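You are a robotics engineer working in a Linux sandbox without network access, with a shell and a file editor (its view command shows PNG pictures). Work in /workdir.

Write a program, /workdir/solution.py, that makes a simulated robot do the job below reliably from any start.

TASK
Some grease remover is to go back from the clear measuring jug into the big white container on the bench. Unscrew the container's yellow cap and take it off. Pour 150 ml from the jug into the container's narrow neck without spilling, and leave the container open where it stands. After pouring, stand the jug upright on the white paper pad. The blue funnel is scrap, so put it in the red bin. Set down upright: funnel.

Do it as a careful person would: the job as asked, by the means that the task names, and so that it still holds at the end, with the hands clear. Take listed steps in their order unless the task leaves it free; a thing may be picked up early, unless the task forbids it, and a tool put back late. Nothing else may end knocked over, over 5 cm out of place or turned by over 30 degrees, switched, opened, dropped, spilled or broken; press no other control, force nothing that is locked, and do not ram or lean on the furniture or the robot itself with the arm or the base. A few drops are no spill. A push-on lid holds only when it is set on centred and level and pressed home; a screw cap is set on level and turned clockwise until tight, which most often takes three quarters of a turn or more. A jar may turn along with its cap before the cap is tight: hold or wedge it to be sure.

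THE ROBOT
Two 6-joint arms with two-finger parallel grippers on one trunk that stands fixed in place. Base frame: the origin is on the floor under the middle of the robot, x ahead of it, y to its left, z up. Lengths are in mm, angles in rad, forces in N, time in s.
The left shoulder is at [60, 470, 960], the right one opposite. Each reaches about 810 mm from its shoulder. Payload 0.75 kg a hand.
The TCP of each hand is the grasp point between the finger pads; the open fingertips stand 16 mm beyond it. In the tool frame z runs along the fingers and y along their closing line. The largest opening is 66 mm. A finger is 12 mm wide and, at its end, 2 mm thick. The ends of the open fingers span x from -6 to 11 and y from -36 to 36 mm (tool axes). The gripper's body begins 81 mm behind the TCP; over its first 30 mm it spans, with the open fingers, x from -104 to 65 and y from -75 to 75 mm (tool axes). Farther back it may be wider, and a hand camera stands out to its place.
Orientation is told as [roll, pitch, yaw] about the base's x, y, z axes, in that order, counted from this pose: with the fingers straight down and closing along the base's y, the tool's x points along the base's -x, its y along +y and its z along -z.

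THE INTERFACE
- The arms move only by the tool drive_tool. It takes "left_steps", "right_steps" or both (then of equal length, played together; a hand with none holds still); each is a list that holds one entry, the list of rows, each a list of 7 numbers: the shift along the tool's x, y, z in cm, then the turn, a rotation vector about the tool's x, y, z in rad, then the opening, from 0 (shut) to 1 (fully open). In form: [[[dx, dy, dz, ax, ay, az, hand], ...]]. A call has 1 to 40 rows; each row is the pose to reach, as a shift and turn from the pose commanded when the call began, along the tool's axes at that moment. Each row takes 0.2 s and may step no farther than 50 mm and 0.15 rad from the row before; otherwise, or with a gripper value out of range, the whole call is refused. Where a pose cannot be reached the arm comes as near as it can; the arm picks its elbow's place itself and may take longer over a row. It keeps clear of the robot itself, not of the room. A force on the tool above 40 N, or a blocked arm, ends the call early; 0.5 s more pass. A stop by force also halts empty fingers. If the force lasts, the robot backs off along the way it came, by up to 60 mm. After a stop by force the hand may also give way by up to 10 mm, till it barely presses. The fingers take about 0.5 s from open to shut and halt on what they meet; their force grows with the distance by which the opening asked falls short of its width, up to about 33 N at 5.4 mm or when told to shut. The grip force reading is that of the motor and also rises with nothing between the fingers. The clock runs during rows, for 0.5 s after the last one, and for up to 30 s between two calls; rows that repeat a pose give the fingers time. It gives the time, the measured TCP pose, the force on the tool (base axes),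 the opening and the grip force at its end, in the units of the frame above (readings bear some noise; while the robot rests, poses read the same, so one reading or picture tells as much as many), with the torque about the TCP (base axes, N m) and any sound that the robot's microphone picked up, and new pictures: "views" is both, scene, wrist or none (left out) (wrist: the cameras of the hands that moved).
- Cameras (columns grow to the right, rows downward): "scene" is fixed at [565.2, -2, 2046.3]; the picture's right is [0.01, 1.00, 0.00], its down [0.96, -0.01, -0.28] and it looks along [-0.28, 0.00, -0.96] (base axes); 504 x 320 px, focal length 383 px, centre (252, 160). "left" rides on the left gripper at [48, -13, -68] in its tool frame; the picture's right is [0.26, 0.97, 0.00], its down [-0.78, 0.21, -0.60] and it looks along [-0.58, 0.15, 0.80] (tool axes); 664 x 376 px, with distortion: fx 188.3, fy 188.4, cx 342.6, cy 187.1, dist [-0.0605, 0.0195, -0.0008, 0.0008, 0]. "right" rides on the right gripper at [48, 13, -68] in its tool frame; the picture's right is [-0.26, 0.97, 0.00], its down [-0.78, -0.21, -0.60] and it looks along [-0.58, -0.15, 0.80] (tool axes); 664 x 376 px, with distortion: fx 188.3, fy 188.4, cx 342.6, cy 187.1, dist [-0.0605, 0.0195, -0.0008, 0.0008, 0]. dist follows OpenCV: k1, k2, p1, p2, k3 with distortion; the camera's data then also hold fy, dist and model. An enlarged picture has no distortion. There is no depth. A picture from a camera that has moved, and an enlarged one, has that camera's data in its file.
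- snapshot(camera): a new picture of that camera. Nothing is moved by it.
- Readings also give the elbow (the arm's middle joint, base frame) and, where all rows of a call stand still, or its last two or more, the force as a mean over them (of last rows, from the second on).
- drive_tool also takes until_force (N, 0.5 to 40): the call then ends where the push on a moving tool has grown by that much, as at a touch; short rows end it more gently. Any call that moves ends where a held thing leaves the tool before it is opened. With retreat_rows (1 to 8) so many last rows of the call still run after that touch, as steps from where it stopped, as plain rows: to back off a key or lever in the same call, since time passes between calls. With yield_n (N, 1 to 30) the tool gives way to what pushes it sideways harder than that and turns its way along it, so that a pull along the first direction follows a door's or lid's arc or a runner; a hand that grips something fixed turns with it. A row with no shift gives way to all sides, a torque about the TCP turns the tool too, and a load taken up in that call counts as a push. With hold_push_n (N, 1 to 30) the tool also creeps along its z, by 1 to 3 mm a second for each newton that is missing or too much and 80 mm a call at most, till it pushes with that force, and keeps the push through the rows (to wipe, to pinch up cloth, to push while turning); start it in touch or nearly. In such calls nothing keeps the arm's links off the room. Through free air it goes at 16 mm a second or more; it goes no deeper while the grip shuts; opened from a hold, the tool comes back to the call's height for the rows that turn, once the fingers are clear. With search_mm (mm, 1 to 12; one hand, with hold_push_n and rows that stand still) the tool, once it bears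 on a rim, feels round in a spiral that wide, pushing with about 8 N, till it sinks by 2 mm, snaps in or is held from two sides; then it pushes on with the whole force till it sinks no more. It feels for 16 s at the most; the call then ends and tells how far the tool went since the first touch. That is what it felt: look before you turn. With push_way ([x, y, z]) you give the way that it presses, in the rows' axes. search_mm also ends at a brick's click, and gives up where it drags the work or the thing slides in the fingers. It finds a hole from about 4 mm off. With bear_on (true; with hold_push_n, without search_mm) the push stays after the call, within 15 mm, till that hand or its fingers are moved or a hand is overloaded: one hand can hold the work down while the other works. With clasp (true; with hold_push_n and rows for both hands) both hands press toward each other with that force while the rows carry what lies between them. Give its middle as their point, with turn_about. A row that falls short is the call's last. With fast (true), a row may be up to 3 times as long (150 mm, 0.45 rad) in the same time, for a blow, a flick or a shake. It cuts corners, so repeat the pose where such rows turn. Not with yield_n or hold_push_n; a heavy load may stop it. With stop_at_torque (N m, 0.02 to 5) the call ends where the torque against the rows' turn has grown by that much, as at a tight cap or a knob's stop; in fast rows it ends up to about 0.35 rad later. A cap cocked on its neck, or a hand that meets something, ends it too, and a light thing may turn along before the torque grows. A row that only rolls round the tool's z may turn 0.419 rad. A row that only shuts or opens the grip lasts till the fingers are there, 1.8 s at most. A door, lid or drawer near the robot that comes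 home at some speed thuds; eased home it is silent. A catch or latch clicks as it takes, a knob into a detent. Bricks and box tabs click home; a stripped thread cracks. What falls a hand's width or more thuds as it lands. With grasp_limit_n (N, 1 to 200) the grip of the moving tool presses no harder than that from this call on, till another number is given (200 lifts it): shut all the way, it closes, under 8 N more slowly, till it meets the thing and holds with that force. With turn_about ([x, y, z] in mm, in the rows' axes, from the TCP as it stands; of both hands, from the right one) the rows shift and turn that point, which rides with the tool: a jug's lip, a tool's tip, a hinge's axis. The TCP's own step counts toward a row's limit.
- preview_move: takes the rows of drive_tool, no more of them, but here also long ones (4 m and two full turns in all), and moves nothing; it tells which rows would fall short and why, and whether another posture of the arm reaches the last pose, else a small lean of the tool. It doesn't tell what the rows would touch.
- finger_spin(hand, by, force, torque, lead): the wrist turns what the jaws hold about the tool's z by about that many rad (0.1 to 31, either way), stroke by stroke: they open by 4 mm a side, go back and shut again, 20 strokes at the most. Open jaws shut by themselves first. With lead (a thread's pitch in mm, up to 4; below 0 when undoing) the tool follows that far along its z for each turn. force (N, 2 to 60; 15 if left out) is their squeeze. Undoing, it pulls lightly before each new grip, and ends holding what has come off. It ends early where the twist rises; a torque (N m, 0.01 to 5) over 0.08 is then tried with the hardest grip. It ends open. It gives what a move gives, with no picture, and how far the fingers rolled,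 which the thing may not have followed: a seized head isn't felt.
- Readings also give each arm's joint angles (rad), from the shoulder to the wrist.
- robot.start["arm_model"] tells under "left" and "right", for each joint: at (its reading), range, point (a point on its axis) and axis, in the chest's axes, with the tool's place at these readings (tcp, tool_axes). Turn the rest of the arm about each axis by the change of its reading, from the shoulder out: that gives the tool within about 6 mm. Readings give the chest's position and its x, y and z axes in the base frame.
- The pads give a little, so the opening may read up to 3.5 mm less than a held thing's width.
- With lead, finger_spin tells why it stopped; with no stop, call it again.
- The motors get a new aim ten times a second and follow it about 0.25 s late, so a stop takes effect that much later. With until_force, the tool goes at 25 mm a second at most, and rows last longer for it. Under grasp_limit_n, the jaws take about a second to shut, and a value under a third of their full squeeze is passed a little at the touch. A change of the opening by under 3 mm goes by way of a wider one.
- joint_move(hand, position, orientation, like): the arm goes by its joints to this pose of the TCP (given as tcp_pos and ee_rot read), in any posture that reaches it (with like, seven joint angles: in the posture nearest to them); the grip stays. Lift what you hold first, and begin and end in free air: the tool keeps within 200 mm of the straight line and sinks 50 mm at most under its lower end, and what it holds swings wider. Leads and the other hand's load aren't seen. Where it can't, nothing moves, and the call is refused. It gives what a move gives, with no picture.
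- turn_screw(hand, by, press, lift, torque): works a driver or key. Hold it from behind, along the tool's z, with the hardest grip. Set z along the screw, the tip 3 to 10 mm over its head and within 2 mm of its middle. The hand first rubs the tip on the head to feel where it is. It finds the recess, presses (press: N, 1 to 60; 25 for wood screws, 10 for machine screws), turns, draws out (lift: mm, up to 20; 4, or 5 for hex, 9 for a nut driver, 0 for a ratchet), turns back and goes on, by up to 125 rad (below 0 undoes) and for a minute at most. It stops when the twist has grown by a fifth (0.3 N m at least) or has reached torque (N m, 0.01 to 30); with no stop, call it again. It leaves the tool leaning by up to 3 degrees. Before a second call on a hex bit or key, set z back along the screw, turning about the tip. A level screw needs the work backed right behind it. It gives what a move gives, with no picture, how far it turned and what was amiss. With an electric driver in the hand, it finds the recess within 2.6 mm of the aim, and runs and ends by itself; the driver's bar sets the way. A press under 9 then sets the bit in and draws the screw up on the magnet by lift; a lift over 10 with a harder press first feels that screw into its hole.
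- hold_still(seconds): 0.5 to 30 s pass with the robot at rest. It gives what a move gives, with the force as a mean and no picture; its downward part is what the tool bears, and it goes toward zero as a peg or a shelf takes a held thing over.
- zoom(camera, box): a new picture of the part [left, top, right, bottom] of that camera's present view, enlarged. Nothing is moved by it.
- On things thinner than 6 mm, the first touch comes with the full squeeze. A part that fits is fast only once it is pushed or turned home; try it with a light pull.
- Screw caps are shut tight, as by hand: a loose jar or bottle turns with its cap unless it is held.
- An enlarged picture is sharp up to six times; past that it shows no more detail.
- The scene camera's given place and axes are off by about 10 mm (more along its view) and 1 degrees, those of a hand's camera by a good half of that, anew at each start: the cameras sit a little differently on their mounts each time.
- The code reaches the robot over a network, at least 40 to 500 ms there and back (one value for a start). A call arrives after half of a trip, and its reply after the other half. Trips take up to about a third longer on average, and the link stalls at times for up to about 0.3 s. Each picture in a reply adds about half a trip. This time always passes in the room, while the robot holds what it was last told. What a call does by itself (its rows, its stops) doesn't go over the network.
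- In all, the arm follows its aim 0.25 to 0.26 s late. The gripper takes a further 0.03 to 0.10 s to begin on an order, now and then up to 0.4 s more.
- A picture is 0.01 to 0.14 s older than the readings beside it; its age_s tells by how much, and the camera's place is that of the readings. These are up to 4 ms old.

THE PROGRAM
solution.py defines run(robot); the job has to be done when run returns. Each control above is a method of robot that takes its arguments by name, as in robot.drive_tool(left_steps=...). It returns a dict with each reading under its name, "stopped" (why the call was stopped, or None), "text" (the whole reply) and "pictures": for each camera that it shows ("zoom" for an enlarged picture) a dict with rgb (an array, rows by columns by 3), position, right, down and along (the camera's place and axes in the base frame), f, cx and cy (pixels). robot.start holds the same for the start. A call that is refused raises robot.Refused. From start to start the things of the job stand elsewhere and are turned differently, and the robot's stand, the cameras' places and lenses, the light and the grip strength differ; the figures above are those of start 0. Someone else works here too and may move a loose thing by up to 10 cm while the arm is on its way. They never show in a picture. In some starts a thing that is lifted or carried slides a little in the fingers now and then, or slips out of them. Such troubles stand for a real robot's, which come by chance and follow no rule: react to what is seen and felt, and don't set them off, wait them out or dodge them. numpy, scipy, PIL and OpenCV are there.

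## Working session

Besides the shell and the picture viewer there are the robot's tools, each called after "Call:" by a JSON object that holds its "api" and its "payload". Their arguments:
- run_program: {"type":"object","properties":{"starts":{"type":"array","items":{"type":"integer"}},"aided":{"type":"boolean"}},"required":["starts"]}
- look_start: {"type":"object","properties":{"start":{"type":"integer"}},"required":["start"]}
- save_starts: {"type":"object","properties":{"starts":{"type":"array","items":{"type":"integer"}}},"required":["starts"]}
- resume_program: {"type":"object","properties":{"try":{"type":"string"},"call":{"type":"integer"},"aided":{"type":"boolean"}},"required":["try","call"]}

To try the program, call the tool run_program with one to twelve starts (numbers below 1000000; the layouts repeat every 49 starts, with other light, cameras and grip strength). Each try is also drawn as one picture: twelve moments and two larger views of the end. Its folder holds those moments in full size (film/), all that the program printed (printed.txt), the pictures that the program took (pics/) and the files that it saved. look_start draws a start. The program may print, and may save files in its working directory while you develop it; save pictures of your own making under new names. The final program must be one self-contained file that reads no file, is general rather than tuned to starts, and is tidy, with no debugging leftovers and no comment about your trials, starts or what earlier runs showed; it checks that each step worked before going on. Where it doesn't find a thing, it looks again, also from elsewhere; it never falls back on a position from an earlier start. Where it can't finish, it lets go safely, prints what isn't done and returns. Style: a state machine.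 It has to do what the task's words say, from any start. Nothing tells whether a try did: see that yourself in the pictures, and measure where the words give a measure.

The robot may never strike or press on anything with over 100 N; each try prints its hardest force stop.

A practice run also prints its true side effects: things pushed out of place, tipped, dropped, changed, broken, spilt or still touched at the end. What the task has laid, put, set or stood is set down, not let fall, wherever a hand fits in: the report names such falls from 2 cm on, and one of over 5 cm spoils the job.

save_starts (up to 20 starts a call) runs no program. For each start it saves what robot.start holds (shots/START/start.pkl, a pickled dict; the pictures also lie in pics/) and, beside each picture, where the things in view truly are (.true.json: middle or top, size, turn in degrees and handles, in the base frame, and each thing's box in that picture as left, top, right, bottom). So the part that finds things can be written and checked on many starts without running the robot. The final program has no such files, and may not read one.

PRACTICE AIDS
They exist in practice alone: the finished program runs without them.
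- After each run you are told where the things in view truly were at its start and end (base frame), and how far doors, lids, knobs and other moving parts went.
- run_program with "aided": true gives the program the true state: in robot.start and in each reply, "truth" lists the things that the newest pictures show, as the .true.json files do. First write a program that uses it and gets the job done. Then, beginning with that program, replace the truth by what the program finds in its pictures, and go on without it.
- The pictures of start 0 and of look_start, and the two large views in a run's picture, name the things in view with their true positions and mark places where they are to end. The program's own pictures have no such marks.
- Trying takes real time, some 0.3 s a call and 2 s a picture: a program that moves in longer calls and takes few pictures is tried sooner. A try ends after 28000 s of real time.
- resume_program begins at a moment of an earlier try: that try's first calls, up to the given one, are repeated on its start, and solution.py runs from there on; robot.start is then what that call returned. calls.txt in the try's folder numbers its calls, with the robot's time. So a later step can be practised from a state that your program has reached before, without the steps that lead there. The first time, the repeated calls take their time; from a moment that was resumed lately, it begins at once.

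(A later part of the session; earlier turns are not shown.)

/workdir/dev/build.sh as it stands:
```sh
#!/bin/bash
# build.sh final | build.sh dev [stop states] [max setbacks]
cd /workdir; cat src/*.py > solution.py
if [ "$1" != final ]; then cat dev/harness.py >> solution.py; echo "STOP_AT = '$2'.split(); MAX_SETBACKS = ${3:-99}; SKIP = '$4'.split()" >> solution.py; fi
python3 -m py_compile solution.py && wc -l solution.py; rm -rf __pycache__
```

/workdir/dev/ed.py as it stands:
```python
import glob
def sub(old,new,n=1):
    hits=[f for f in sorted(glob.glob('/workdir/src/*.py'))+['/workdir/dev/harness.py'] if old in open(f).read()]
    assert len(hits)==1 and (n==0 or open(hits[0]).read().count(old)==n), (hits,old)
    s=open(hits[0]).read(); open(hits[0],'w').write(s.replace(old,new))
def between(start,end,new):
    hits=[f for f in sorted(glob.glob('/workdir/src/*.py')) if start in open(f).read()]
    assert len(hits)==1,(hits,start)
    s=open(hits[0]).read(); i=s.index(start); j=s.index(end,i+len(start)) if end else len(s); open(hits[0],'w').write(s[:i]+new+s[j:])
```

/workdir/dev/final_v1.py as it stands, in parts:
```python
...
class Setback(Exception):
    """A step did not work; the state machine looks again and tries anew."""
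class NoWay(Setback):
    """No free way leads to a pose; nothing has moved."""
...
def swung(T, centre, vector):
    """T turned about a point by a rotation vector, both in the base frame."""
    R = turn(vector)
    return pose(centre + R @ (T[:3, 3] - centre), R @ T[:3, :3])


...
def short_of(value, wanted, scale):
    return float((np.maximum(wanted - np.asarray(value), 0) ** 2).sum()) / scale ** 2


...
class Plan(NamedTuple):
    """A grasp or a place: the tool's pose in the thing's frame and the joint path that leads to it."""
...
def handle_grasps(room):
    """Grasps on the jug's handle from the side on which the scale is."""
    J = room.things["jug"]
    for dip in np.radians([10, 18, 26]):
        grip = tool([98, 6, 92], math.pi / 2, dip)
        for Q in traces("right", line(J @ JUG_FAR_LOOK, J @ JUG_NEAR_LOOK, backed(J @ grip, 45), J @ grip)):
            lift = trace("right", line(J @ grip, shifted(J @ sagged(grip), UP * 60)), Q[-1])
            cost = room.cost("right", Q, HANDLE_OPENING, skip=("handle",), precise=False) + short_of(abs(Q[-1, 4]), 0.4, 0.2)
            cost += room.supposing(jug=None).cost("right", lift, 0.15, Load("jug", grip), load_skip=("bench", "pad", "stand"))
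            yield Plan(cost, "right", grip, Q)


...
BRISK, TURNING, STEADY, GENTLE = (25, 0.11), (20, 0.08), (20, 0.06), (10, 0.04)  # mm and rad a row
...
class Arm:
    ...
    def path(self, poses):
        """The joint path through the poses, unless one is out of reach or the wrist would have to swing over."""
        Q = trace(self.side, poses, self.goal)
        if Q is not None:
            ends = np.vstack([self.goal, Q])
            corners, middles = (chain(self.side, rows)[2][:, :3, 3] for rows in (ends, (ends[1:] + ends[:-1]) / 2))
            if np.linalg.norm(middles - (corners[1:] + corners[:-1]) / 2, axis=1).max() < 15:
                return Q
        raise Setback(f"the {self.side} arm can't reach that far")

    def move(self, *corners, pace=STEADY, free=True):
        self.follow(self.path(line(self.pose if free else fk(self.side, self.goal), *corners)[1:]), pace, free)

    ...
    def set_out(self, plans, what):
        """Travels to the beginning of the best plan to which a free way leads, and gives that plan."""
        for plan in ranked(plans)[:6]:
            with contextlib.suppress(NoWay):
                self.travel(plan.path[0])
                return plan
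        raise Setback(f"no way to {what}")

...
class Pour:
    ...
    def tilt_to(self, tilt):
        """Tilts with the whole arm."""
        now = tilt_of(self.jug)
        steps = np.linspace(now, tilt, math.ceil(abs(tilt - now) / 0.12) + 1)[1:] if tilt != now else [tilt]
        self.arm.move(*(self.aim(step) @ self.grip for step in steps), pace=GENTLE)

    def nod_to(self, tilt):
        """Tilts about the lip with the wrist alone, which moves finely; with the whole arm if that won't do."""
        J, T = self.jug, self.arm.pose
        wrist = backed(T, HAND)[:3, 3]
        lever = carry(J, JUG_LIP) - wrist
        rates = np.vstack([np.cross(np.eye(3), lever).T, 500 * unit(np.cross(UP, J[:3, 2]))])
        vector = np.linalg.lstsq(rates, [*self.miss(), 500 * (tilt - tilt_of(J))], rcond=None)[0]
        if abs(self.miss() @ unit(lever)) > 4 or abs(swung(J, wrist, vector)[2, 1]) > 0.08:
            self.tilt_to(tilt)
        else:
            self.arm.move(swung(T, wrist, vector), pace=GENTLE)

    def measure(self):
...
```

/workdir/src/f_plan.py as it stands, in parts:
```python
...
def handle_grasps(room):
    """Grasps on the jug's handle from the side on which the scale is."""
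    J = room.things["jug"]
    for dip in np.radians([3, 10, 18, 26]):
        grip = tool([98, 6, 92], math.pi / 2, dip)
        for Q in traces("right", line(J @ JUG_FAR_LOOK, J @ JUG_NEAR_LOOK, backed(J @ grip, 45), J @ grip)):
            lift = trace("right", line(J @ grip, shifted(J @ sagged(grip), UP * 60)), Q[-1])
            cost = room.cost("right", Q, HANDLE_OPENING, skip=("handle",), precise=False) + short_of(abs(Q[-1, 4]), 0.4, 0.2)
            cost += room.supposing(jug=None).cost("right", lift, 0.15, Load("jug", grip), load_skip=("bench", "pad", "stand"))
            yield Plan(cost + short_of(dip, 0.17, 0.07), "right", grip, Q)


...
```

```bash
cd /workdir; grep -c "can't reach that far" runs/0[34]*/log.txt | grep -v ":0"; python3 - <<'E'
exec(open('/workdir/dev/ed.py').read())
sub("np.radians([3, 10, 18, 26])","np.radians([10, 18, 26])")
sub('Plan(cost + short_of(dip, 0.17, 0.07), "right", grip, Q)','Plan(cost, "right", grip, Q)')
sub('''        raise Setback(f"the {self.side} arm can't reach that far")''','''        raise NoWay(f"the {self.side} arm can't reach that far")''')
sub('''        """Tilts about the lip with the wrist alone, which moves finely; with the whole arm if that won't do."""''',
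    '''        """Tilts about the lip with the wrist alone, which moves finely; with the whole arm where that is needed and possible."""''')
sub('''            self.tilt_to(tilt)
        else:
            self.arm.move(swung(T, wrist, vector), pace=GENTLE)
''','''            with contextlib.suppress(NoWay):
                return self.tilt_to(tilt)
        self.arm.move(swung(T, wrist, vector), pace=GENTLE)
''')
E
grep -n "NoWay" src/*.py; diff <(cat src/*.py) dev/final_v1.py; grep -h "^Poured" runs/0{39,40,44,45,47}_*/printed.txt | awk '$2>0{print $2}' | sort -n | tr '\n' ' '
```

```text
runs/031_start30/log.txt:1
runs/039_start33/log.txt:1
runs/047_start124/log.txt:1
src/a_base.py:30:class NoWay(Setback):
src/e_room.py:179:            raise NoWay(f"no free way for the {side} arm")
src/g_arm.py:109:        raise NoWay(f"the {self.side} arm can't reach that far")
src/g_arm.py:146:            with contextlib.suppress(NoWay):
src/i_pour.py:90:            with contextlib.suppress(NoWay):
826c826
<         bend, easy_bend = Q[:, 2].min() - CRANK, 1.3 if load and load.name == "jug" else 1.1
---
>         bend = Q[:, 2].min() - CRANK - (0.2 if load and load.name == "jug" else 0)
833c833
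<         return (short_of(gap, 25, 14) + short_of(gap, 8, 3) + short_of(bend, easy_bend, 0.12) + short_of(-jump, -0.3, 0.3)
---
>         return (short_of(gap, 25, 14) + short_of(gap, 8, 3) + short_of(bend, 1.1, 0.12) + short_of(-jump, -0.3, 0.3)
1219c1219
<         raise NoWay(f"the {self.side} arm can't reach that far")
---
>         raise Setback(f"the {self.side} arm can't reach that far")
1476c1476
<         """Tilts about the lip with the wrist alone, which moves finely; with the whole arm where that is needed and possible."""
---
>         """Tilts about the lip with the wrist alone, which moves finely; with the whole arm if that won't do."""
1483,1485c1483,1485
<             with contextlib.suppress(NoWay):
<                 return self.tilt_to(tilt)
<         self.arm.move(swung(T, wrist, vector), pace=GENTLE)
---
>             self.tilt_to(tilt)
>         else:
>             self.arm.move(swung(T, wrist, vector), pace=GENTLE)
142 143 144 145 146 146 146 147 148 149 149 149 149 150 150 150 151 151 151 152 152 152 152 152 152 152 153 153 153 153 153 153 154 154 154 155 155 156 156 156 156 157 157 158 161 162 162 163 
```

```bash
cd /workdir; python3 - <<'E'
exec(open('/workdir/dev/ed.py').read())
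sub('''                return self.tilt_to(tilt)
''','''                self.tilt_to(tilt)
                return
''')
E
grep -B6 -A3 "can't reach that far" runs/039_start33/log.txt | cut -c1-170; dev/build.sh final; cp solution.py dev/final_v2.py; ls runs/045_start39/film
cat > dev/ends.py <<'E'
import sys,glob,cv2,numpy as np
ims=[]
for d in sorted(glob.glob('/workdir/runs/'+sys.argv[1]+'_start*'),key=lambda s:int(s.split('start')[-1])):
    im=cv2.imread(d+'/film.png'); im=im[600:1000,0:470].copy()
    cv2.putText(im,d.split('start')[-1],(5,28),0,1,(0,0,255),2); ims.append(im)
while len(ims)%4: ims.append(np.zeros_like(ims[0]))
cv2.imwrite('/workdir/pics/ends.png',np.vstack([np.hstack(ims[i:i+4]) for i in range(0,len(ims),4)]))
E
python3 dev/ends.py 045
```

```text
 258.6 #122   mv left [ 474.  198. 1132.] err [  2.9  -1.6 -13.7] 1.6deg w 45.2 F [-18.9, 4.4, -5.7] bend 1.09
 258.6 #123 top 0.64 [-1.61  4.05  1.72] [ 0.17 -0.4 ] v123_top
 258.6 #124 neck 0.97 [-3.54  4.09  1.15] [ 0.45 -0.56] v124_neck container=[300.0, 50.0, 941.0] y93.0 t0
 272.9 #125   mv right [ 448. -123. 1165.] err [-1.8 -0.7 -5.6] 1.6deg w 3.1 F [-11.1, -12.5, -5.1] bend 1.68
 272.9 #126 neck 0.94 [-1.96  3.08  1.42] [ 0.45 -0.56] v126_neck container=[300.0, 50.0, 941.0] y93.0 t0
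 272.9 #127 JUG 0.74 ml 307.5 (327.0) tilt 22.63 head -621 roll -0.2 lip [-21.2  13.1  91.5] v127_jug jug=[370.0, -58.0, 1128.0] y-50.0 t22
 272.9 #127 SETBACK the right arm can't reach that far
 272.9 #127 STATE survey cpu 59 real 602
 284.9 #128   mv left [ 245.  627. 1154.] err [-3.3 -1.4 -0.5] 0.7deg w 45.2 F [9.2, 7.3, 9.2] bend 1.51
 284.9 #128 plan hold the load aside right 1.3
1937 solution.py
00_0s.png
01_31s.png
02_58s.png
03_89s.png
04_117s.png
05_145s.png
06_178s.png
07_218s.png
08_292s.png
09_386s.png
10_454s.png
11_524s.png
```

View /workdir/pics/ends.png

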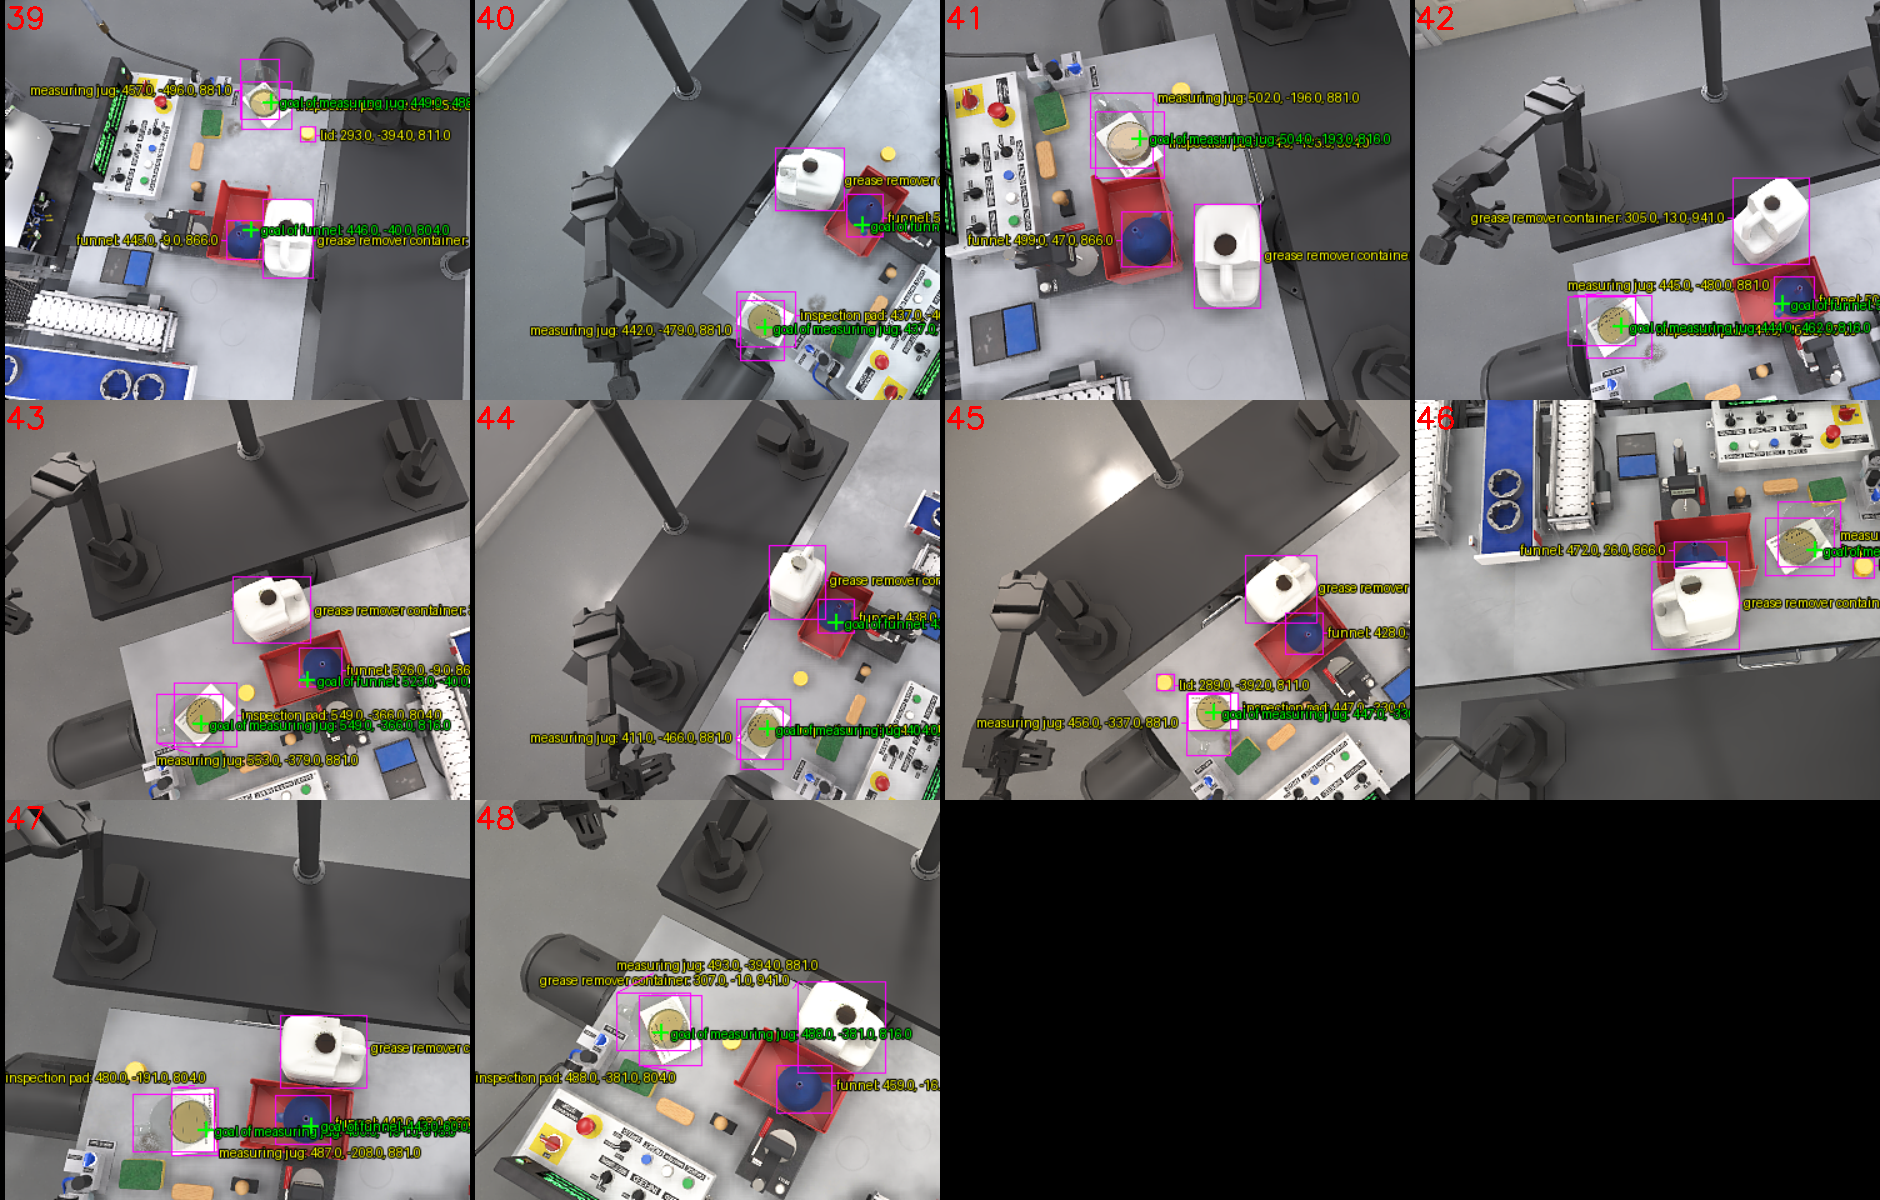

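Call:
{"api": "run_program", "payload": {"starts": [237,173,99,101,102,107,109,110,117,128,130,132], "aided": false}}

```text
start 237: the program ran to its end; ended at 496 s after 265 calls; force stops 0; side effects: none; picture: runs/048_start237/film.png
truly, at the start (base frame, mm): grease remover container middle [325.0, 160.0, 941.0], turned 76.0 degrees; measuring jug middle [312.0, -156.0, 872.0], turned -130.0 degrees; inspection pad middle [504.0, -193.0, 804.0], turned -67.0 degrees; funnel middle [545.0, 272.0, 862.0], turned -96.0 degrees; reject bin top [505.0, 29.0, 804.0], turned 0.0 degrees; lid middle [325.0, 160.0, 1075.0], turned 76.0 degrees; steel ring middle [607.0, 540.0, 893.0], turned -20.0 degrees; air valve middle [592.0, -400.0, 860.0], turned to 0.0 degrees (shut 0.0, open 90.0)
truly, at the end (base frame, mm): grease remover container middle [330.0, 159.0, 941.0], turned 78.0 degrees; measuring jug middle [512.0, -199.0, 881.0], turned -68.0 degrees; inspection pad middle [504.0, -193.0, 804.0], turned -67.0 degrees; funnel middle [499.0, 45.0, 866.0], turned -122.0 degrees
truly, parts that move: air valve turns from 0 (shut) to 90 (open) degrees: 0 at the start, 0 to 0 on the way, 0 at the end; height gauge lever turns from 0 (shut) to 60 (open) degrees: -0 at the start, -0 to -0 on the way, -0 at the end; gauge platen slides from 0 (shut) to 55 (open) mm: -0 at the start, -0 to -0 on the way, -0 at the end; height gauge zero button slides from 0 (shut) to 4 (open) mm: -0 at the start, -0 to -0 on the way, -0 at the end; tool drawer slides from 0 (shut) to 360 (open) mm: 0 at the start, 0 to 0 on the way, 0 at the end; emergency stop button slides from 0 (shut) to 8 (open) mm: 0 at the start, 0 to 0 on the way, 0 at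 the end; belt speed dial turns from 0 (shut) to 120 (open) degrees: 60 at the start, 60 to 60 on the way, 60 at the end; reset button slides from 0 (shut) to 4 (open) mm: -0 at the start, -0 to -0 on the way, -0 at the end
Poured 145 ml

start 173: the program ran to its end; ended at 468 s after 270 calls; force stops 0; side effects: none; picture: runs/048_start173/film.png
truly, at the start (base frame, mm): grease remover container middle [437.0, 59.0, 941.0], turned 92.0 degrees; measuring jug middle [447.0, -224.0, 872.0], turned -50.0 degrees; inspection pad middle [652.0, -237.0, 804.0], turned -89.0 degrees; funnel middle [517.0, 264.0, 862.0], turned -18.0 degrees; reject bin top [605.0, 34.0, 804.0], turned 0.0 degrees; lid middle [437.0, 59.0, 1075.0], turned 92.0 degrees
truly, at the end (base frame, mm): grease remover container middle [439.0, 56.0, 941.0], turned 91.0 degrees; measuring jug middle [651.0, -254.0, 881.0], turned -82.0 degrees; inspection pad middle [652.0, -237.0, 804.0], turned -89.0 degrees; funnel middle [607.0, 59.0, 866.0], turned -86.0 degrees; reject bin top [605.0, 34.0, 804.0], turned 0.0 degrees
truly, parts that move: height gauge lever turns from 0 (shut) to 60 (open) degrees: -0 at the start, -0 to -0 on the way, -0 at the end; gauge platen slides from 0 (shut) to 55 (open) mm: -0 at the start, -0 to -0 on the way, -0 at the end; tool drawer slides from 0 (shut) to 360 (open) mm: 0 at the start, 0 to 0 on the way, 0 at the end; air valve turns from 0 (shut) to 90 (open) degrees: 0 at the start, 0 to 0 on the way, 0 at the end; emergency stop button slides from 0 (shut) to 8 (open) mm: 0 at the start, 0 to 0 on the way, 0 at the end; belt speed dial turns from 0 (shut) to 120 (open) degrees: 60 at the start, 60 to 60 on the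 way, 60 at the end; mastering button slides from 0 (shut) to 4 (open) mm: -0 at the start, -0 to -0 on the way, -0 at the end; infeed belt switch turns from 0 (shut) to 60 (open) degrees: 0 at the start, 0 to 0 on the way, 0 at the end
Poured 145 ml

start 99: the program ran to its end; ended at 529 s after 262 calls; force stops 0; side effects: none; picture: runs/048_start99/film.png
truly, at the start (base frame, mm): grease remover container middle [292.0, 50.0, 941.0], turned 90.0 degrees; measuring jug middle [306.0, -253.0, 872.0], turned 91.0 degrees; inspection pad middle [447.0, -253.0, 804.0], turned -98.0 degrees; funnel middle [291.0, 258.0, 862.0], turned -177.0 degrees; reject bin top [447.0, 10.0, 804.0], turned 0.0 degrees; steel ring middle [607.0, 490.0, 893.0], turned -20.0 degrees; air valve middle [592.0, -450.0, 860.0], turned to 0.0 degrees (shut 0.0, open 90.0); lid middle [292.0, 50.0, 1075.0], turned 90.0 degrees
truly, at the end (base frame, mm): grease remover container middle [297.0, 48.0, 941.0], turned 89.0 degrees; measuring jug middle [450.0, -260.0, 881.0], turned -78.0 degrees; inspection pad middle [447.0, -253.0, 804.0], turned -98.0 degrees; funnel middle [445.0, 17.0, 866.0], turned -100.0 degrees; lid middle [371.0, -399.0, 811.0], turned 37.0 degrees
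truly, parts that move: air valve turns from 0 (shut) to 90 (open) degrees: 0 at the start, 0 to 0 on the way, 0 at the end; height gauge lever turns from 0 (shut) to 60 (open) degrees: -0 at the start, -0 to -0 on the way, -0 at the end; gauge platen slides from 0 (shut) to 55 (open) mm: -0 at the start, -0 to -0 on the way, -0 at the end; height gauge zero button slides from 0 (shut) to 4 (open) mm: -0 at the start, -0 to -0 on the way, -0 at the end; tool drawer slides from 0 (shut) to 360 (open) mm: 0 at the start, 0 to 0 on the way, 0 at the end; emergency stop button slides from 0 (shut) to 8 (open) mm: 0 at the start, 0 to 0 on the way, 0 at the end; belt speed dial turns from 0 (shut) to 120 (open) degrees: 60 at the start, 60 to 60 on the way, 60 at the end; main switch turns from 0 (shut) to 90 (open) degrees: 90 at the start, 90 to 90 on the way, 90 at the end
Poured 151 ml

start 101: the program ran to its end; ended at 484 s after 280 calls; force stops 0; side effects: none; picture: runs/048_start101/film.png
truly, at the start (base frame, mm): grease remover container middle [380.0, 0.0, 941.0], turned 90.0 degrees; measuring jug middle [395.0, -270.0, 872.0], turned 81.0 degrees; inspection pad middle [570.0, -256.0, 804.0], turned 0.0 degrees; funnel middle [400.0, 234.0, 862.0], turned 21.0 degrees; reject bin top [535.0, -40.0, 804.0], turned 0.0 degrees; steel ring middle [657.0, 440.0, 893.0], turned -20.0 degrees
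truly, at the end (base frame, mm): grease remover container middle [381.0, -3.0, 941.0], turned 90.0 degrees; measuring jug middle [571.0, -266.0, 881.0], turned -99.0 degrees; inspection pad middle [570.0, -256.0, 804.0], turned 0.0 degrees; funnel middle [540.0, -16.0, 866.0], turned -64.0 degrees; reject bin top [535.0, -40.0, 804.0], turned 0.0 degrees
truly, parts that move: height gauge lever turns from 0 (shut) to 60 (open) degrees: -0 at the start, -0 to -0 on the way, -0 at the end; gauge platen slides from 0 (shut) to 55 (open) mm: -0 at the start, -0 to -0 on the way, -0 at the end; height gauge zero button slides from 0 (shut) to 4 (open) mm: -0 at the start, -0 to -0 on the way, -0 at the end; tool drawer slides from 0 (shut) to 360 (open) mm: 0 at the start, 0 to 0 on the way, 0 at the end; air valve turns from 0 (shut) to 90 (open) degrees: 0 at the start, 0 to 0 on the way, 0 at the end; emergency stop button slides from 0 (shut) to 8 (open) mm: 0 at the start, 0 to 0 on the way, 0 at the end; belt speed dial turns from 0 (shut) to 120 (open) degrees: 60 at the start, 60 to 60 on the way, 60 at the end; reset button slides from 0 (shut) to 4 (open) mm: -0 at the start, -0 to -0 on the way, -0 at the end
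Poured 151 ml

start 102: the program ran to its end; ended at 526 s after 241 calls; force stops 0; side effects: none; picture: runs/048_start102/film.png
truly, at the start (base frame, mm): grease remover container middle [284.0, 100.0, 941.0], turned 90.0 degrees; measuring jug middle [284.0, -165.0, 872.0], turned -90.0 degrees; inspection pad middle [438.0, -141.0, 804.0], turned -177.0 degrees; funnel middle [408.0, 296.0, 862.0], turned -145.0 degrees; reject bin top [439.0, 60.0, 804.0], turned 0.0 degrees; lid middle [284.0, 100.0, 1075.0], turned 90.0 degrees; steel ring middle [607.0, 540.0, 893.0], turned -20.0 degrees; air valve middle [592.0, -400.0, 860.0], turned to 0.0 degrees (shut 0.0, open 90.0)
truly, at the end (base frame, mm): grease remover container middle [290.0, 100.0, 941.0], turned 91.0 degrees; measuring jug middle [448.0, -153.0, 881.0], turned -60.0 degrees; inspection pad middle [438.0, -141.0, 804.0], turned -177.0 degrees; funnel middle [439.0, 65.0, 866.0], turned -98.0 degrees
truly, parts that move: air valve turns from 0 (shut) to 90 (open) degrees: 0 at the start, 0 to 0 on the way, 0 at the end; height gauge lever turns from 0 (shut) to 60 (open) degrees: -0 at the start, -0 to -0 on the way, -0 at the end; gauge platen slides from 0 (shut) to 55 (open) mm: -0 at the start, -0 to -0 on the way, -0 at the end; tool drawer slides from 0 (shut) to 360 (open) mm: 0 at the start, 0 to 0 on the way, 0 at the end; emergency stop button slides from 0 (shut) to 8 (open) mm: 0 at the start, 0 to 0 on the way, 0 at the end; belt speed dial turns from 0 (shut) to 120 (open) degrees: 60 at the start, 60 to 60 on the way, 60 at the end; reset button slides from 0 (shut) to 4 (open) mm: -0 at the start, -0 to -0 on the way, -0 at the end; mastering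 button slides from 0 (shut) to 4 (open) mm: -0 at the start, -0 to -0 on the way, -0 at the end
Poured 158 ml

start 107: the program ran to its end; ended at 422 s after 238 calls; force stops 0; side effects: none; picture: runs/048_start107/film.png
truly, at the start (base frame, mm): grease remover container middle [285.0, 50.0, 941.0], turned 90.0 degrees; measuring jug middle [338.0, -225.0, 872.0], turned 21.0 degrees; inspection pad middle [454.0, -397.0, 804.0], turned -10.0 degrees; funnel middle [368.0, 278.0, 862.0], turned 145.0 degrees; reject bin top [440.0, 10.0, 804.0], turned 0.0 degrees; steel ring middle [607.0, 490.0, 893.0], turned -20.0 degrees; air valve middle [592.0, -450.0, 860.0], turned to 0.0 degrees (shut 0.0, open 90.0); lid middle [285.0, 50.0, 1075.0], turned 90.0 degrees
truly, at the end (base frame, mm): grease remover container middle [289.0, 49.0, 941.0], turned 90.0 degrees; measuring jug middle [447.0, -403.0, 881.0], turned -121.0 degrees; inspection pad middle [454.0, -397.0, 804.0], turned -10.0 degrees; funnel middle [445.0, 35.0, 866.0], turned 108.0 degrees; lid middle [298.0, -369.0, 811.0], turned 70.0 degrees
truly, parts that move: air valve turns from 0 (shut) to 90 (open) degrees: 0 at the start, 0 to 0 on the way, 0 at the end; height gauge lever turns from 0 (shut) to 60 (open) degrees: -0 at the start, -0 to -0 on the way, -0 at the end; gauge platen slides from 0 (shut) to 55 (open) mm: -0 at the start, -0 to -0 on the way, -0 at the end; height gauge zero button slides from 0 (shut) to 4 (open) mm: -0 at the start, -0 to -0 on the way, -0 at the end; tool drawer slides from 0 (shut) to 360 (open) mm: 0 at the start, 0 to 0 on the way, 0 at the end; emergency stop button slides from 0 (shut) to 8 (open) mm: 0 at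 the start, 0 to 0 on the way, 0 at the end; belt speed dial turns from 0 (shut) to 120 (open) degrees: 60 at the start, 60 to 60 on the way, 60 at the end; reset button slides from 0 (shut) to 4 (open) mm: -0 at the start, -0 to -0 on the way, -0 at the end
Poured 148 ml

start 109: the program ran to its end; ended at 532 s after 262 calls; force stops 0; side effects: none; picture: runs/048_start109/film.png
truly, at the start (base frame, mm): grease remover container middle [339.0, 97.0, 941.0], turned 84.0 degrees; measuring jug middle [363.0, -242.0, 872.0], turned -48.0 degrees; inspection pad middle [568.0, -171.0, 804.0], turned 158.0 degrees; funnel middle [445.0, 302.0, 862.0], turned -99.0 degrees; reject bin top [555.0, 40.0, 804.0], turned 0.0 degrees; lid middle [339.0, 97.0, 1075.0], turned 84.0 degrees; steel ring middle [657.0, 490.0, 893.0], turned -20.0 degrees
truly, at the end (base frame, mm): grease remover container middle [343.0, 94.0, 941.0], turned 81.0 degrees; measuring jug middle [574.0, -180.0, 881.0], turned -67.0 degrees; inspection pad middle [568.0, -171.0, 804.0], turned 158.0 degrees; funnel middle [557.0, 64.0, 866.0], turned -59.0 degrees; reject bin top [555.0, 40.0, 804.0], turned 0.0 degrees
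truly, parts that move: height gauge lever turns from 0 (shut) to 60 (open) degrees: -0 at the start, -0 to -0 on the way, -0 at the end; gauge platen slides from 0 (shut) to 55 (open) mm: -0 at the start, -0 to -0 on the way, -0 at the end; tool drawer slides from 0 (shut) to 360 (open) mm: 0 at the start, 0 to 0 on the way, 0 at the end; air valve turns from 0 (shut) to 90 (open) degrees: 0 at the start, 0 to 0 on the way, 0 at the end; emergency stop button slides from 0 (shut) to 8 (open) mm: 0 at the start, 0 to 0 on the way, 0 at the end; belt speed dial turns from 0 (shut) to 120 (open) degrees: 60 at the start, 60 to 60 on the way, 60 at the end; reset button slides from 0 (shut) to 4 (open) mm: -0 at the start, -0 to -0 on the way, -0 at the end; gauge start button slides from 0 (shut) to 4 (open) mm: -0 at the start, -0 to -0 on the way, -0 at the end
Poured 151 ml

start 110: the program ran to its end; ended at 460 s after 258 calls; force stops 0; side effects: none; picture: runs/048_start110/film.png
truly, at the start (base frame, mm): grease remover container middle [360.0, 0.0, 941.0], turned 90.0 degrees; measuring jug middle [350.0, -287.0, 872.0], turned -85.0 degrees; inspection pad middle [527.0, -269.0, 804.0], turned -13.0 degrees; funnel middle [523.0, 193.0, 862.0], turned 8.0 degrees; reject bin top [515.0, -40.0, 804.0], turned 0.0 degrees; steel ring middle [657.0, 440.0, 893.0], turned -20.0 degrees
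truly, at the end (base frame, mm): grease remover container middle [362.0, -3.0, 941.0], turned 90.0 degrees; measuring jug middle [537.0, -285.0, 881.0], turned -68.0 degrees; inspection pad middle [527.0, -269.0, 804.0], turned -13.0 degrees; funnel middle [520.0, -11.0, 866.0], turned -64.0 degrees; reject bin top [515.0, -40.0, 804.0], turned 0.0 degrees
truly, parts that move: height gauge lever turns from 0 (shut) to 60 (open) degrees: -0 at the start, -0 to -0 on the way, -0 at the end; gauge platen slides from 0 (shut) to 55 (open) mm: -0 at the start, -0 to -0 on the way, -0 at the end; height gauge zero button slides from 0 (shut) to 4 (open) mm: -0 at the start, -0 to -0 on the way, -0 at the end; tool drawer slides from 0 (shut) to 360 (open) mm: 0 at the start, 0 to 0 on the way, 0 at the end; air valve turns from 0 (shut) to 90 (open) degrees: 0 at the start, 0 to 0 on the way, 0 at the end; emergency stop button slides from 0 (shut) to 8 (open) mm: 0 at the start, 0 to 0 on the way, 0 at the end; belt speed dial turns from 0 (shut) to 120 (open) degrees: 60 at the start, 60 to 60 on the way, 60 at the end; reset button slides from 0 (shut) to 4 (open) mm: -0 at the start, -0 to -0 on the way, -0 at the end
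Poured 154 ml

start 117: the program ran to its end; ended at 696 s after 337 calls; force stops 1, the hardest at 40 N; side effects: none; picture: runs/048_start117/film.png
truly, at the start (base frame, mm): grease remover container middle [307.0, 52.0, 941.0], turned -10.0 degrees; measuring jug middle [326.0, -275.0, 872.0], turned -94.0 degrees; inspection pad middle [526.0, -158.0, 804.0], turned -168.0 degrees; funnel middle [393.0, 319.0, 862.0], turned -36.0 degrees; reject bin top [505.0, 42.0, 804.0], turned 0.0 degrees; steel ring middle [607.0, 490.0, 893.0], turned -20.0 degrees; air valve middle [592.0, -450.0, 860.0], turned to 0.0 degrees (shut 0.0, open 90.0); lid middle [307.0, 52.0, 1075.0], turned -10.0 degrees
truly, at the end (base frame, mm): grease remover container middle [303.0, 46.0, 941.0], turned -2.0 degrees; measuring jug middle [319.0, -263.0, 872.0], turned -93.0 degrees; inspection pad middle [526.0, -158.0, 804.0], turned -168.0 degrees; funnel middle [506.0, 53.0, 866.0], turned -45.0 degrees; reject bin top [505.0, 42.0, 804.0], turned 0.0 degrees
truly, parts that move: air valve turns from 0 (shut) to 90 (open) degrees: 0 at the start, 0 to 0 on the way, 0 at the end; height gauge lever turns from 0 (shut) to 60 (open) degrees: -0 at the start, -0 to -0 on the way, -0 at the end; gauge platen slides from 0 (shut) to 55 (open) mm: -0 at the start, -0 to -0 on the way, -0 at the end; tool drawer slides from 0 (shut) to 360 (open) mm: 0 at the start, 0 to 0 on the way, 0 at the end; gauge start button slides from 0 (shut) to 4 (open) mm: -0 at the start, -0 to -0 on the way, -0 at the end; mastering button slides from 0 (shut) to 4 (open) mm: -0 at the start, -0 to -0 on the way, -0 at the end; reset button slides from 0 (shut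) to 4 (open) mm: -0 at the start, -0 to -0 on the way, -0 at the end; belt speed dial turns from 0 (shut) to 120 (open) degrees: 60 at the start, 60 to 60 on the way, 60 at the end
Setback: the left arm did not get through: stopped in row 1 (left hand): the force on the tool passed its limit at 40 N (the readings are from after the stop); the commanded pose is now the measured one
Setback: the pad is not where it was
Setback: the pad is not where it was
Setback: the pad is not where it was
Setback: the pad is not where it was
Setback: the pad is not where it was
Not done: the jug is not on the pad
Poured 150 ml

start 128: the program ran to its end; ended at 374 s after 175 calls; force stops 0; side effects: jug tipped; jug is still touched; picture: runs/048_start128/film.png
truly, at the start (base frame, mm): grease remover container middle [356.0, 23.0, 941.0], turned 124.0 degrees; measuring jug middle [354.0, -272.0, 872.0], turned -179.0 degrees; inspection pad middle [537.0, -317.0, 804.0], turned -11.0 degrees; funnel middle [449.0, 344.0, 862.0], turned -108.0 degrees; reject bin top [555.0, 42.0, 804.0], turned 0.0 degrees; steel ring middle [657.0, 490.0, 893.0], turned -20.0 degrees
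truly, at the end (base frame, mm): grease remover container middle [357.0, 21.0, 941.0], turned 123.0 degrees; measuring jug middle [443.0, -35.0, 1161.0], turned -37.0 degrees; inspection pad middle [537.0, -317.0, 804.0], turned -11.0 degrees; funnel middle [449.0, 344.0, 862.0], turned -108.0 degrees; reject bin top [555.0, 42.0, 804.0], turned 0.0 degrees; height gauge lever middle [698.0, 39.0, 938.0], turned to -0.0 degrees (shut 0.0, open 60.0); reject bin middle [555.0, 42.0, 862.0], turned 0.0 degrees; lid middle [522.0, -177.0, 811.0], turned 63.0 degrees
truly, parts that move: height gauge lever turns from 0 (shut) to 60 (open) degrees: -0 at the start, -0 to -0 on the way, -0 at the end; gauge platen slides from 0 (shut) to 55 (open) mm: -0 at the start, -0 to -0 on the way, -0 at the end; tool drawer slides from 0 (shut) to 360 (open) mm: 0 at the start, 0 to 0 on the way, 0 at the end; air valve turns from 0 (shut) to 90 (open) degrees: 0 at the start, 0 to 0 on the way, 0 at the end; reset button slides from 0 (shut) to 4 (open) mm: -0 at the start, -0 to -0 on the way, -0 at the end; mastering button slides from 0 (shut) to 4 (open) mm: -0 at the start, -0 to -0 on the way, -0 at the end; gauge start button slides from 0 (shut) to 4 (open) mm: -0 at the start, -0 to -0 on the way, -0 at the end; belt speed dial turns from 0 (shut) to 120 (open) degrees: 60 at the start, 60 to 60 on the way, 60 at the end
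Setback: the right arm can't reach that far
Setback: no way to hold the load aside
Setback: no way to hold the load aside
Setback: no way to hold the load aside
Setback: no way to hold the load aside
Setback: no way to hold the load aside
Setback: no way to hold the load aside
Setback: no way to hold the load aside
Setback: no way to hold the load aside
Setback: no way to hold the load aside
Not done: 150 ml are not poured
Not done: the jug is not on the pad
Not done: the funnel is not upright in the bin
Not done: the right hand found no safe place for the jug and keeps it
Poured 156 ml

start 130: the program ran to its end; ended at 590 s after 291 calls; force stops 0; side effects: none; picture: runs/048_start130/film.png
truly, at the start (base frame, mm): grease remover container middle [312.0, -29.0, 941.0], turned -176.0 degrees; measuring jug middle [352.0, -297.0, 872.0], turned 143.0 degrees; inspection pad middle [542.0, -302.0, 804.0], turned 78.0 degrees; funnel middle [457.0, 190.0, 862.0], turned -161.0 degrees; reject bin top [505.0, -27.0, 804.0], turned 0.0 degrees; steel ring middle [607.0, 490.0, 893.0], turned -20.0 degrees; air valve middle [592.0, -450.0, 860.0], turned to 0.0 degrees (shut 0.0, open 90.0); lid middle [312.0, -29.0, 1075.0], turned -176.0 degrees
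truly, at the end (base frame, mm): grease remover container middle [311.0, -29.0, 941.0], turned -176.0 degrees; measuring jug middle [542.0, -323.0, 881.0], turned -83.0 degrees; inspection pad middle [542.0, -302.0, 804.0], turned 78.0 degrees; funnel middle [492.0, 0.0, 866.0], turned 122.0 degrees; lid middle [434.0, -404.0, 811.0], turned 131.0 degrees
truly, parts that move: air valve turns from 0 (shut) to 90 (open) degrees: 0 at the start, 0 to 0 on the way, 0 at the end; tool drawer slides from 0 (shut) to 360 (open) mm: 0 at the start, 0 to 0 on the way, 0 at the end; height gauge lever turns from 0 (shut) to 60 (open) degrees: -0 at the start, -0 to -0 on the way, -0 at the end; gauge platen slides from 0 (shut) to 55 (open) mm: -0 at the start, -0 to -0 on the way, -0 at the end; emergency stop button slides from 0 (shut) to 8 (open) mm: 0 at the start, 0 to 0 on the way, 0 at the end; belt speed dial turns from 0 (shut) to 120 (open) degrees: 60 at the start, 60 to 60 on the way, 60 at the end; reset button slides from 0 (shut) to 4 (open) mm: -0 at the start, -0 to -0 on the way, -0 at the end; main switch turns from 0 (shut) to 90 (open) degrees: 90 at the start, 90 to 90 on the way, 90 at the end
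Poured 164 ml

start 132: the program ran to its end; ended at 508 s after 294 calls; force stops 0; side effects: none; picture: runs/048_start132/film.png
truly, at the start (base frame, mm): grease remover container middle [421.0, 50.0, 941.0], turned 90.0 degrees; measuring jug middle [403.0, -217.0, 872.0], turned 13.0 degrees; inspection pad middle [570.0, -388.0, 804.0], turned -13.0 degrees; funnel middle [516.0, 277.0, 862.0], turned -109.0 degrees; reject bin top [576.0, 10.0, 804.0], turned 0.0 degrees; lid middle [421.0, 50.0, 1075.0], turned 90.0 degrees
truly, at the end (base frame, mm): grease remover container middle [424.0, 47.0, 941.0], turned 91.0 degrees; measuring jug middle [570.0, -402.0, 881.0], turned -96.0 degrees; inspection pad middle [570.0, -388.0, 804.0], turned -13.0 degrees; funnel middle [572.0, 40.0, 866.0], turned -124.0 degrees; reject bin top [576.0, 13.0, 804.0], turned 1.0 degrees
truly, parts that move: height gauge lever turns from 0 (shut) to 60 (open) degrees: -0 at the start, -0 to -0 on the way, -0 at the end; gauge platen slides from 0 (shut) to 55 (open) mm: -0 at the start, -0 to -0 on the way, -0 at the end; height gauge zero button slides from 0 (shut) to 4 (open) mm: -0 at the start, -0 to -0 on the way, -0 at the end; tool drawer slides from 0 (shut) to 360 (open) mm: 0 at the start, 0 to 0 on the way, 0 at the end; air valve turns from 0 (shut) to 90 (open) degrees: 0 at the start, 0 to 0 on the way, 0 at the end; emergency stop button slides from 0 (shut) to 8 (open) mm: 0 at the start, 0 to 0 on the way, 0 at the end; belt speed dial turns from 0 (shut) to 120 (open) degrees: 60 at the start, 60 to 60 on the way, 60 at the end; reset button slides from 0 (shut) to 4 (open) mm: -0 at the start, -0 to -0 on the way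, -0 at the end
Setback: the left arm did not get through: stopped in row 7 (left hand): the held thing left the tool; the commanded pose is now the measured one
Setback: the left hand has lost the funnel
Poured 145 ml
```

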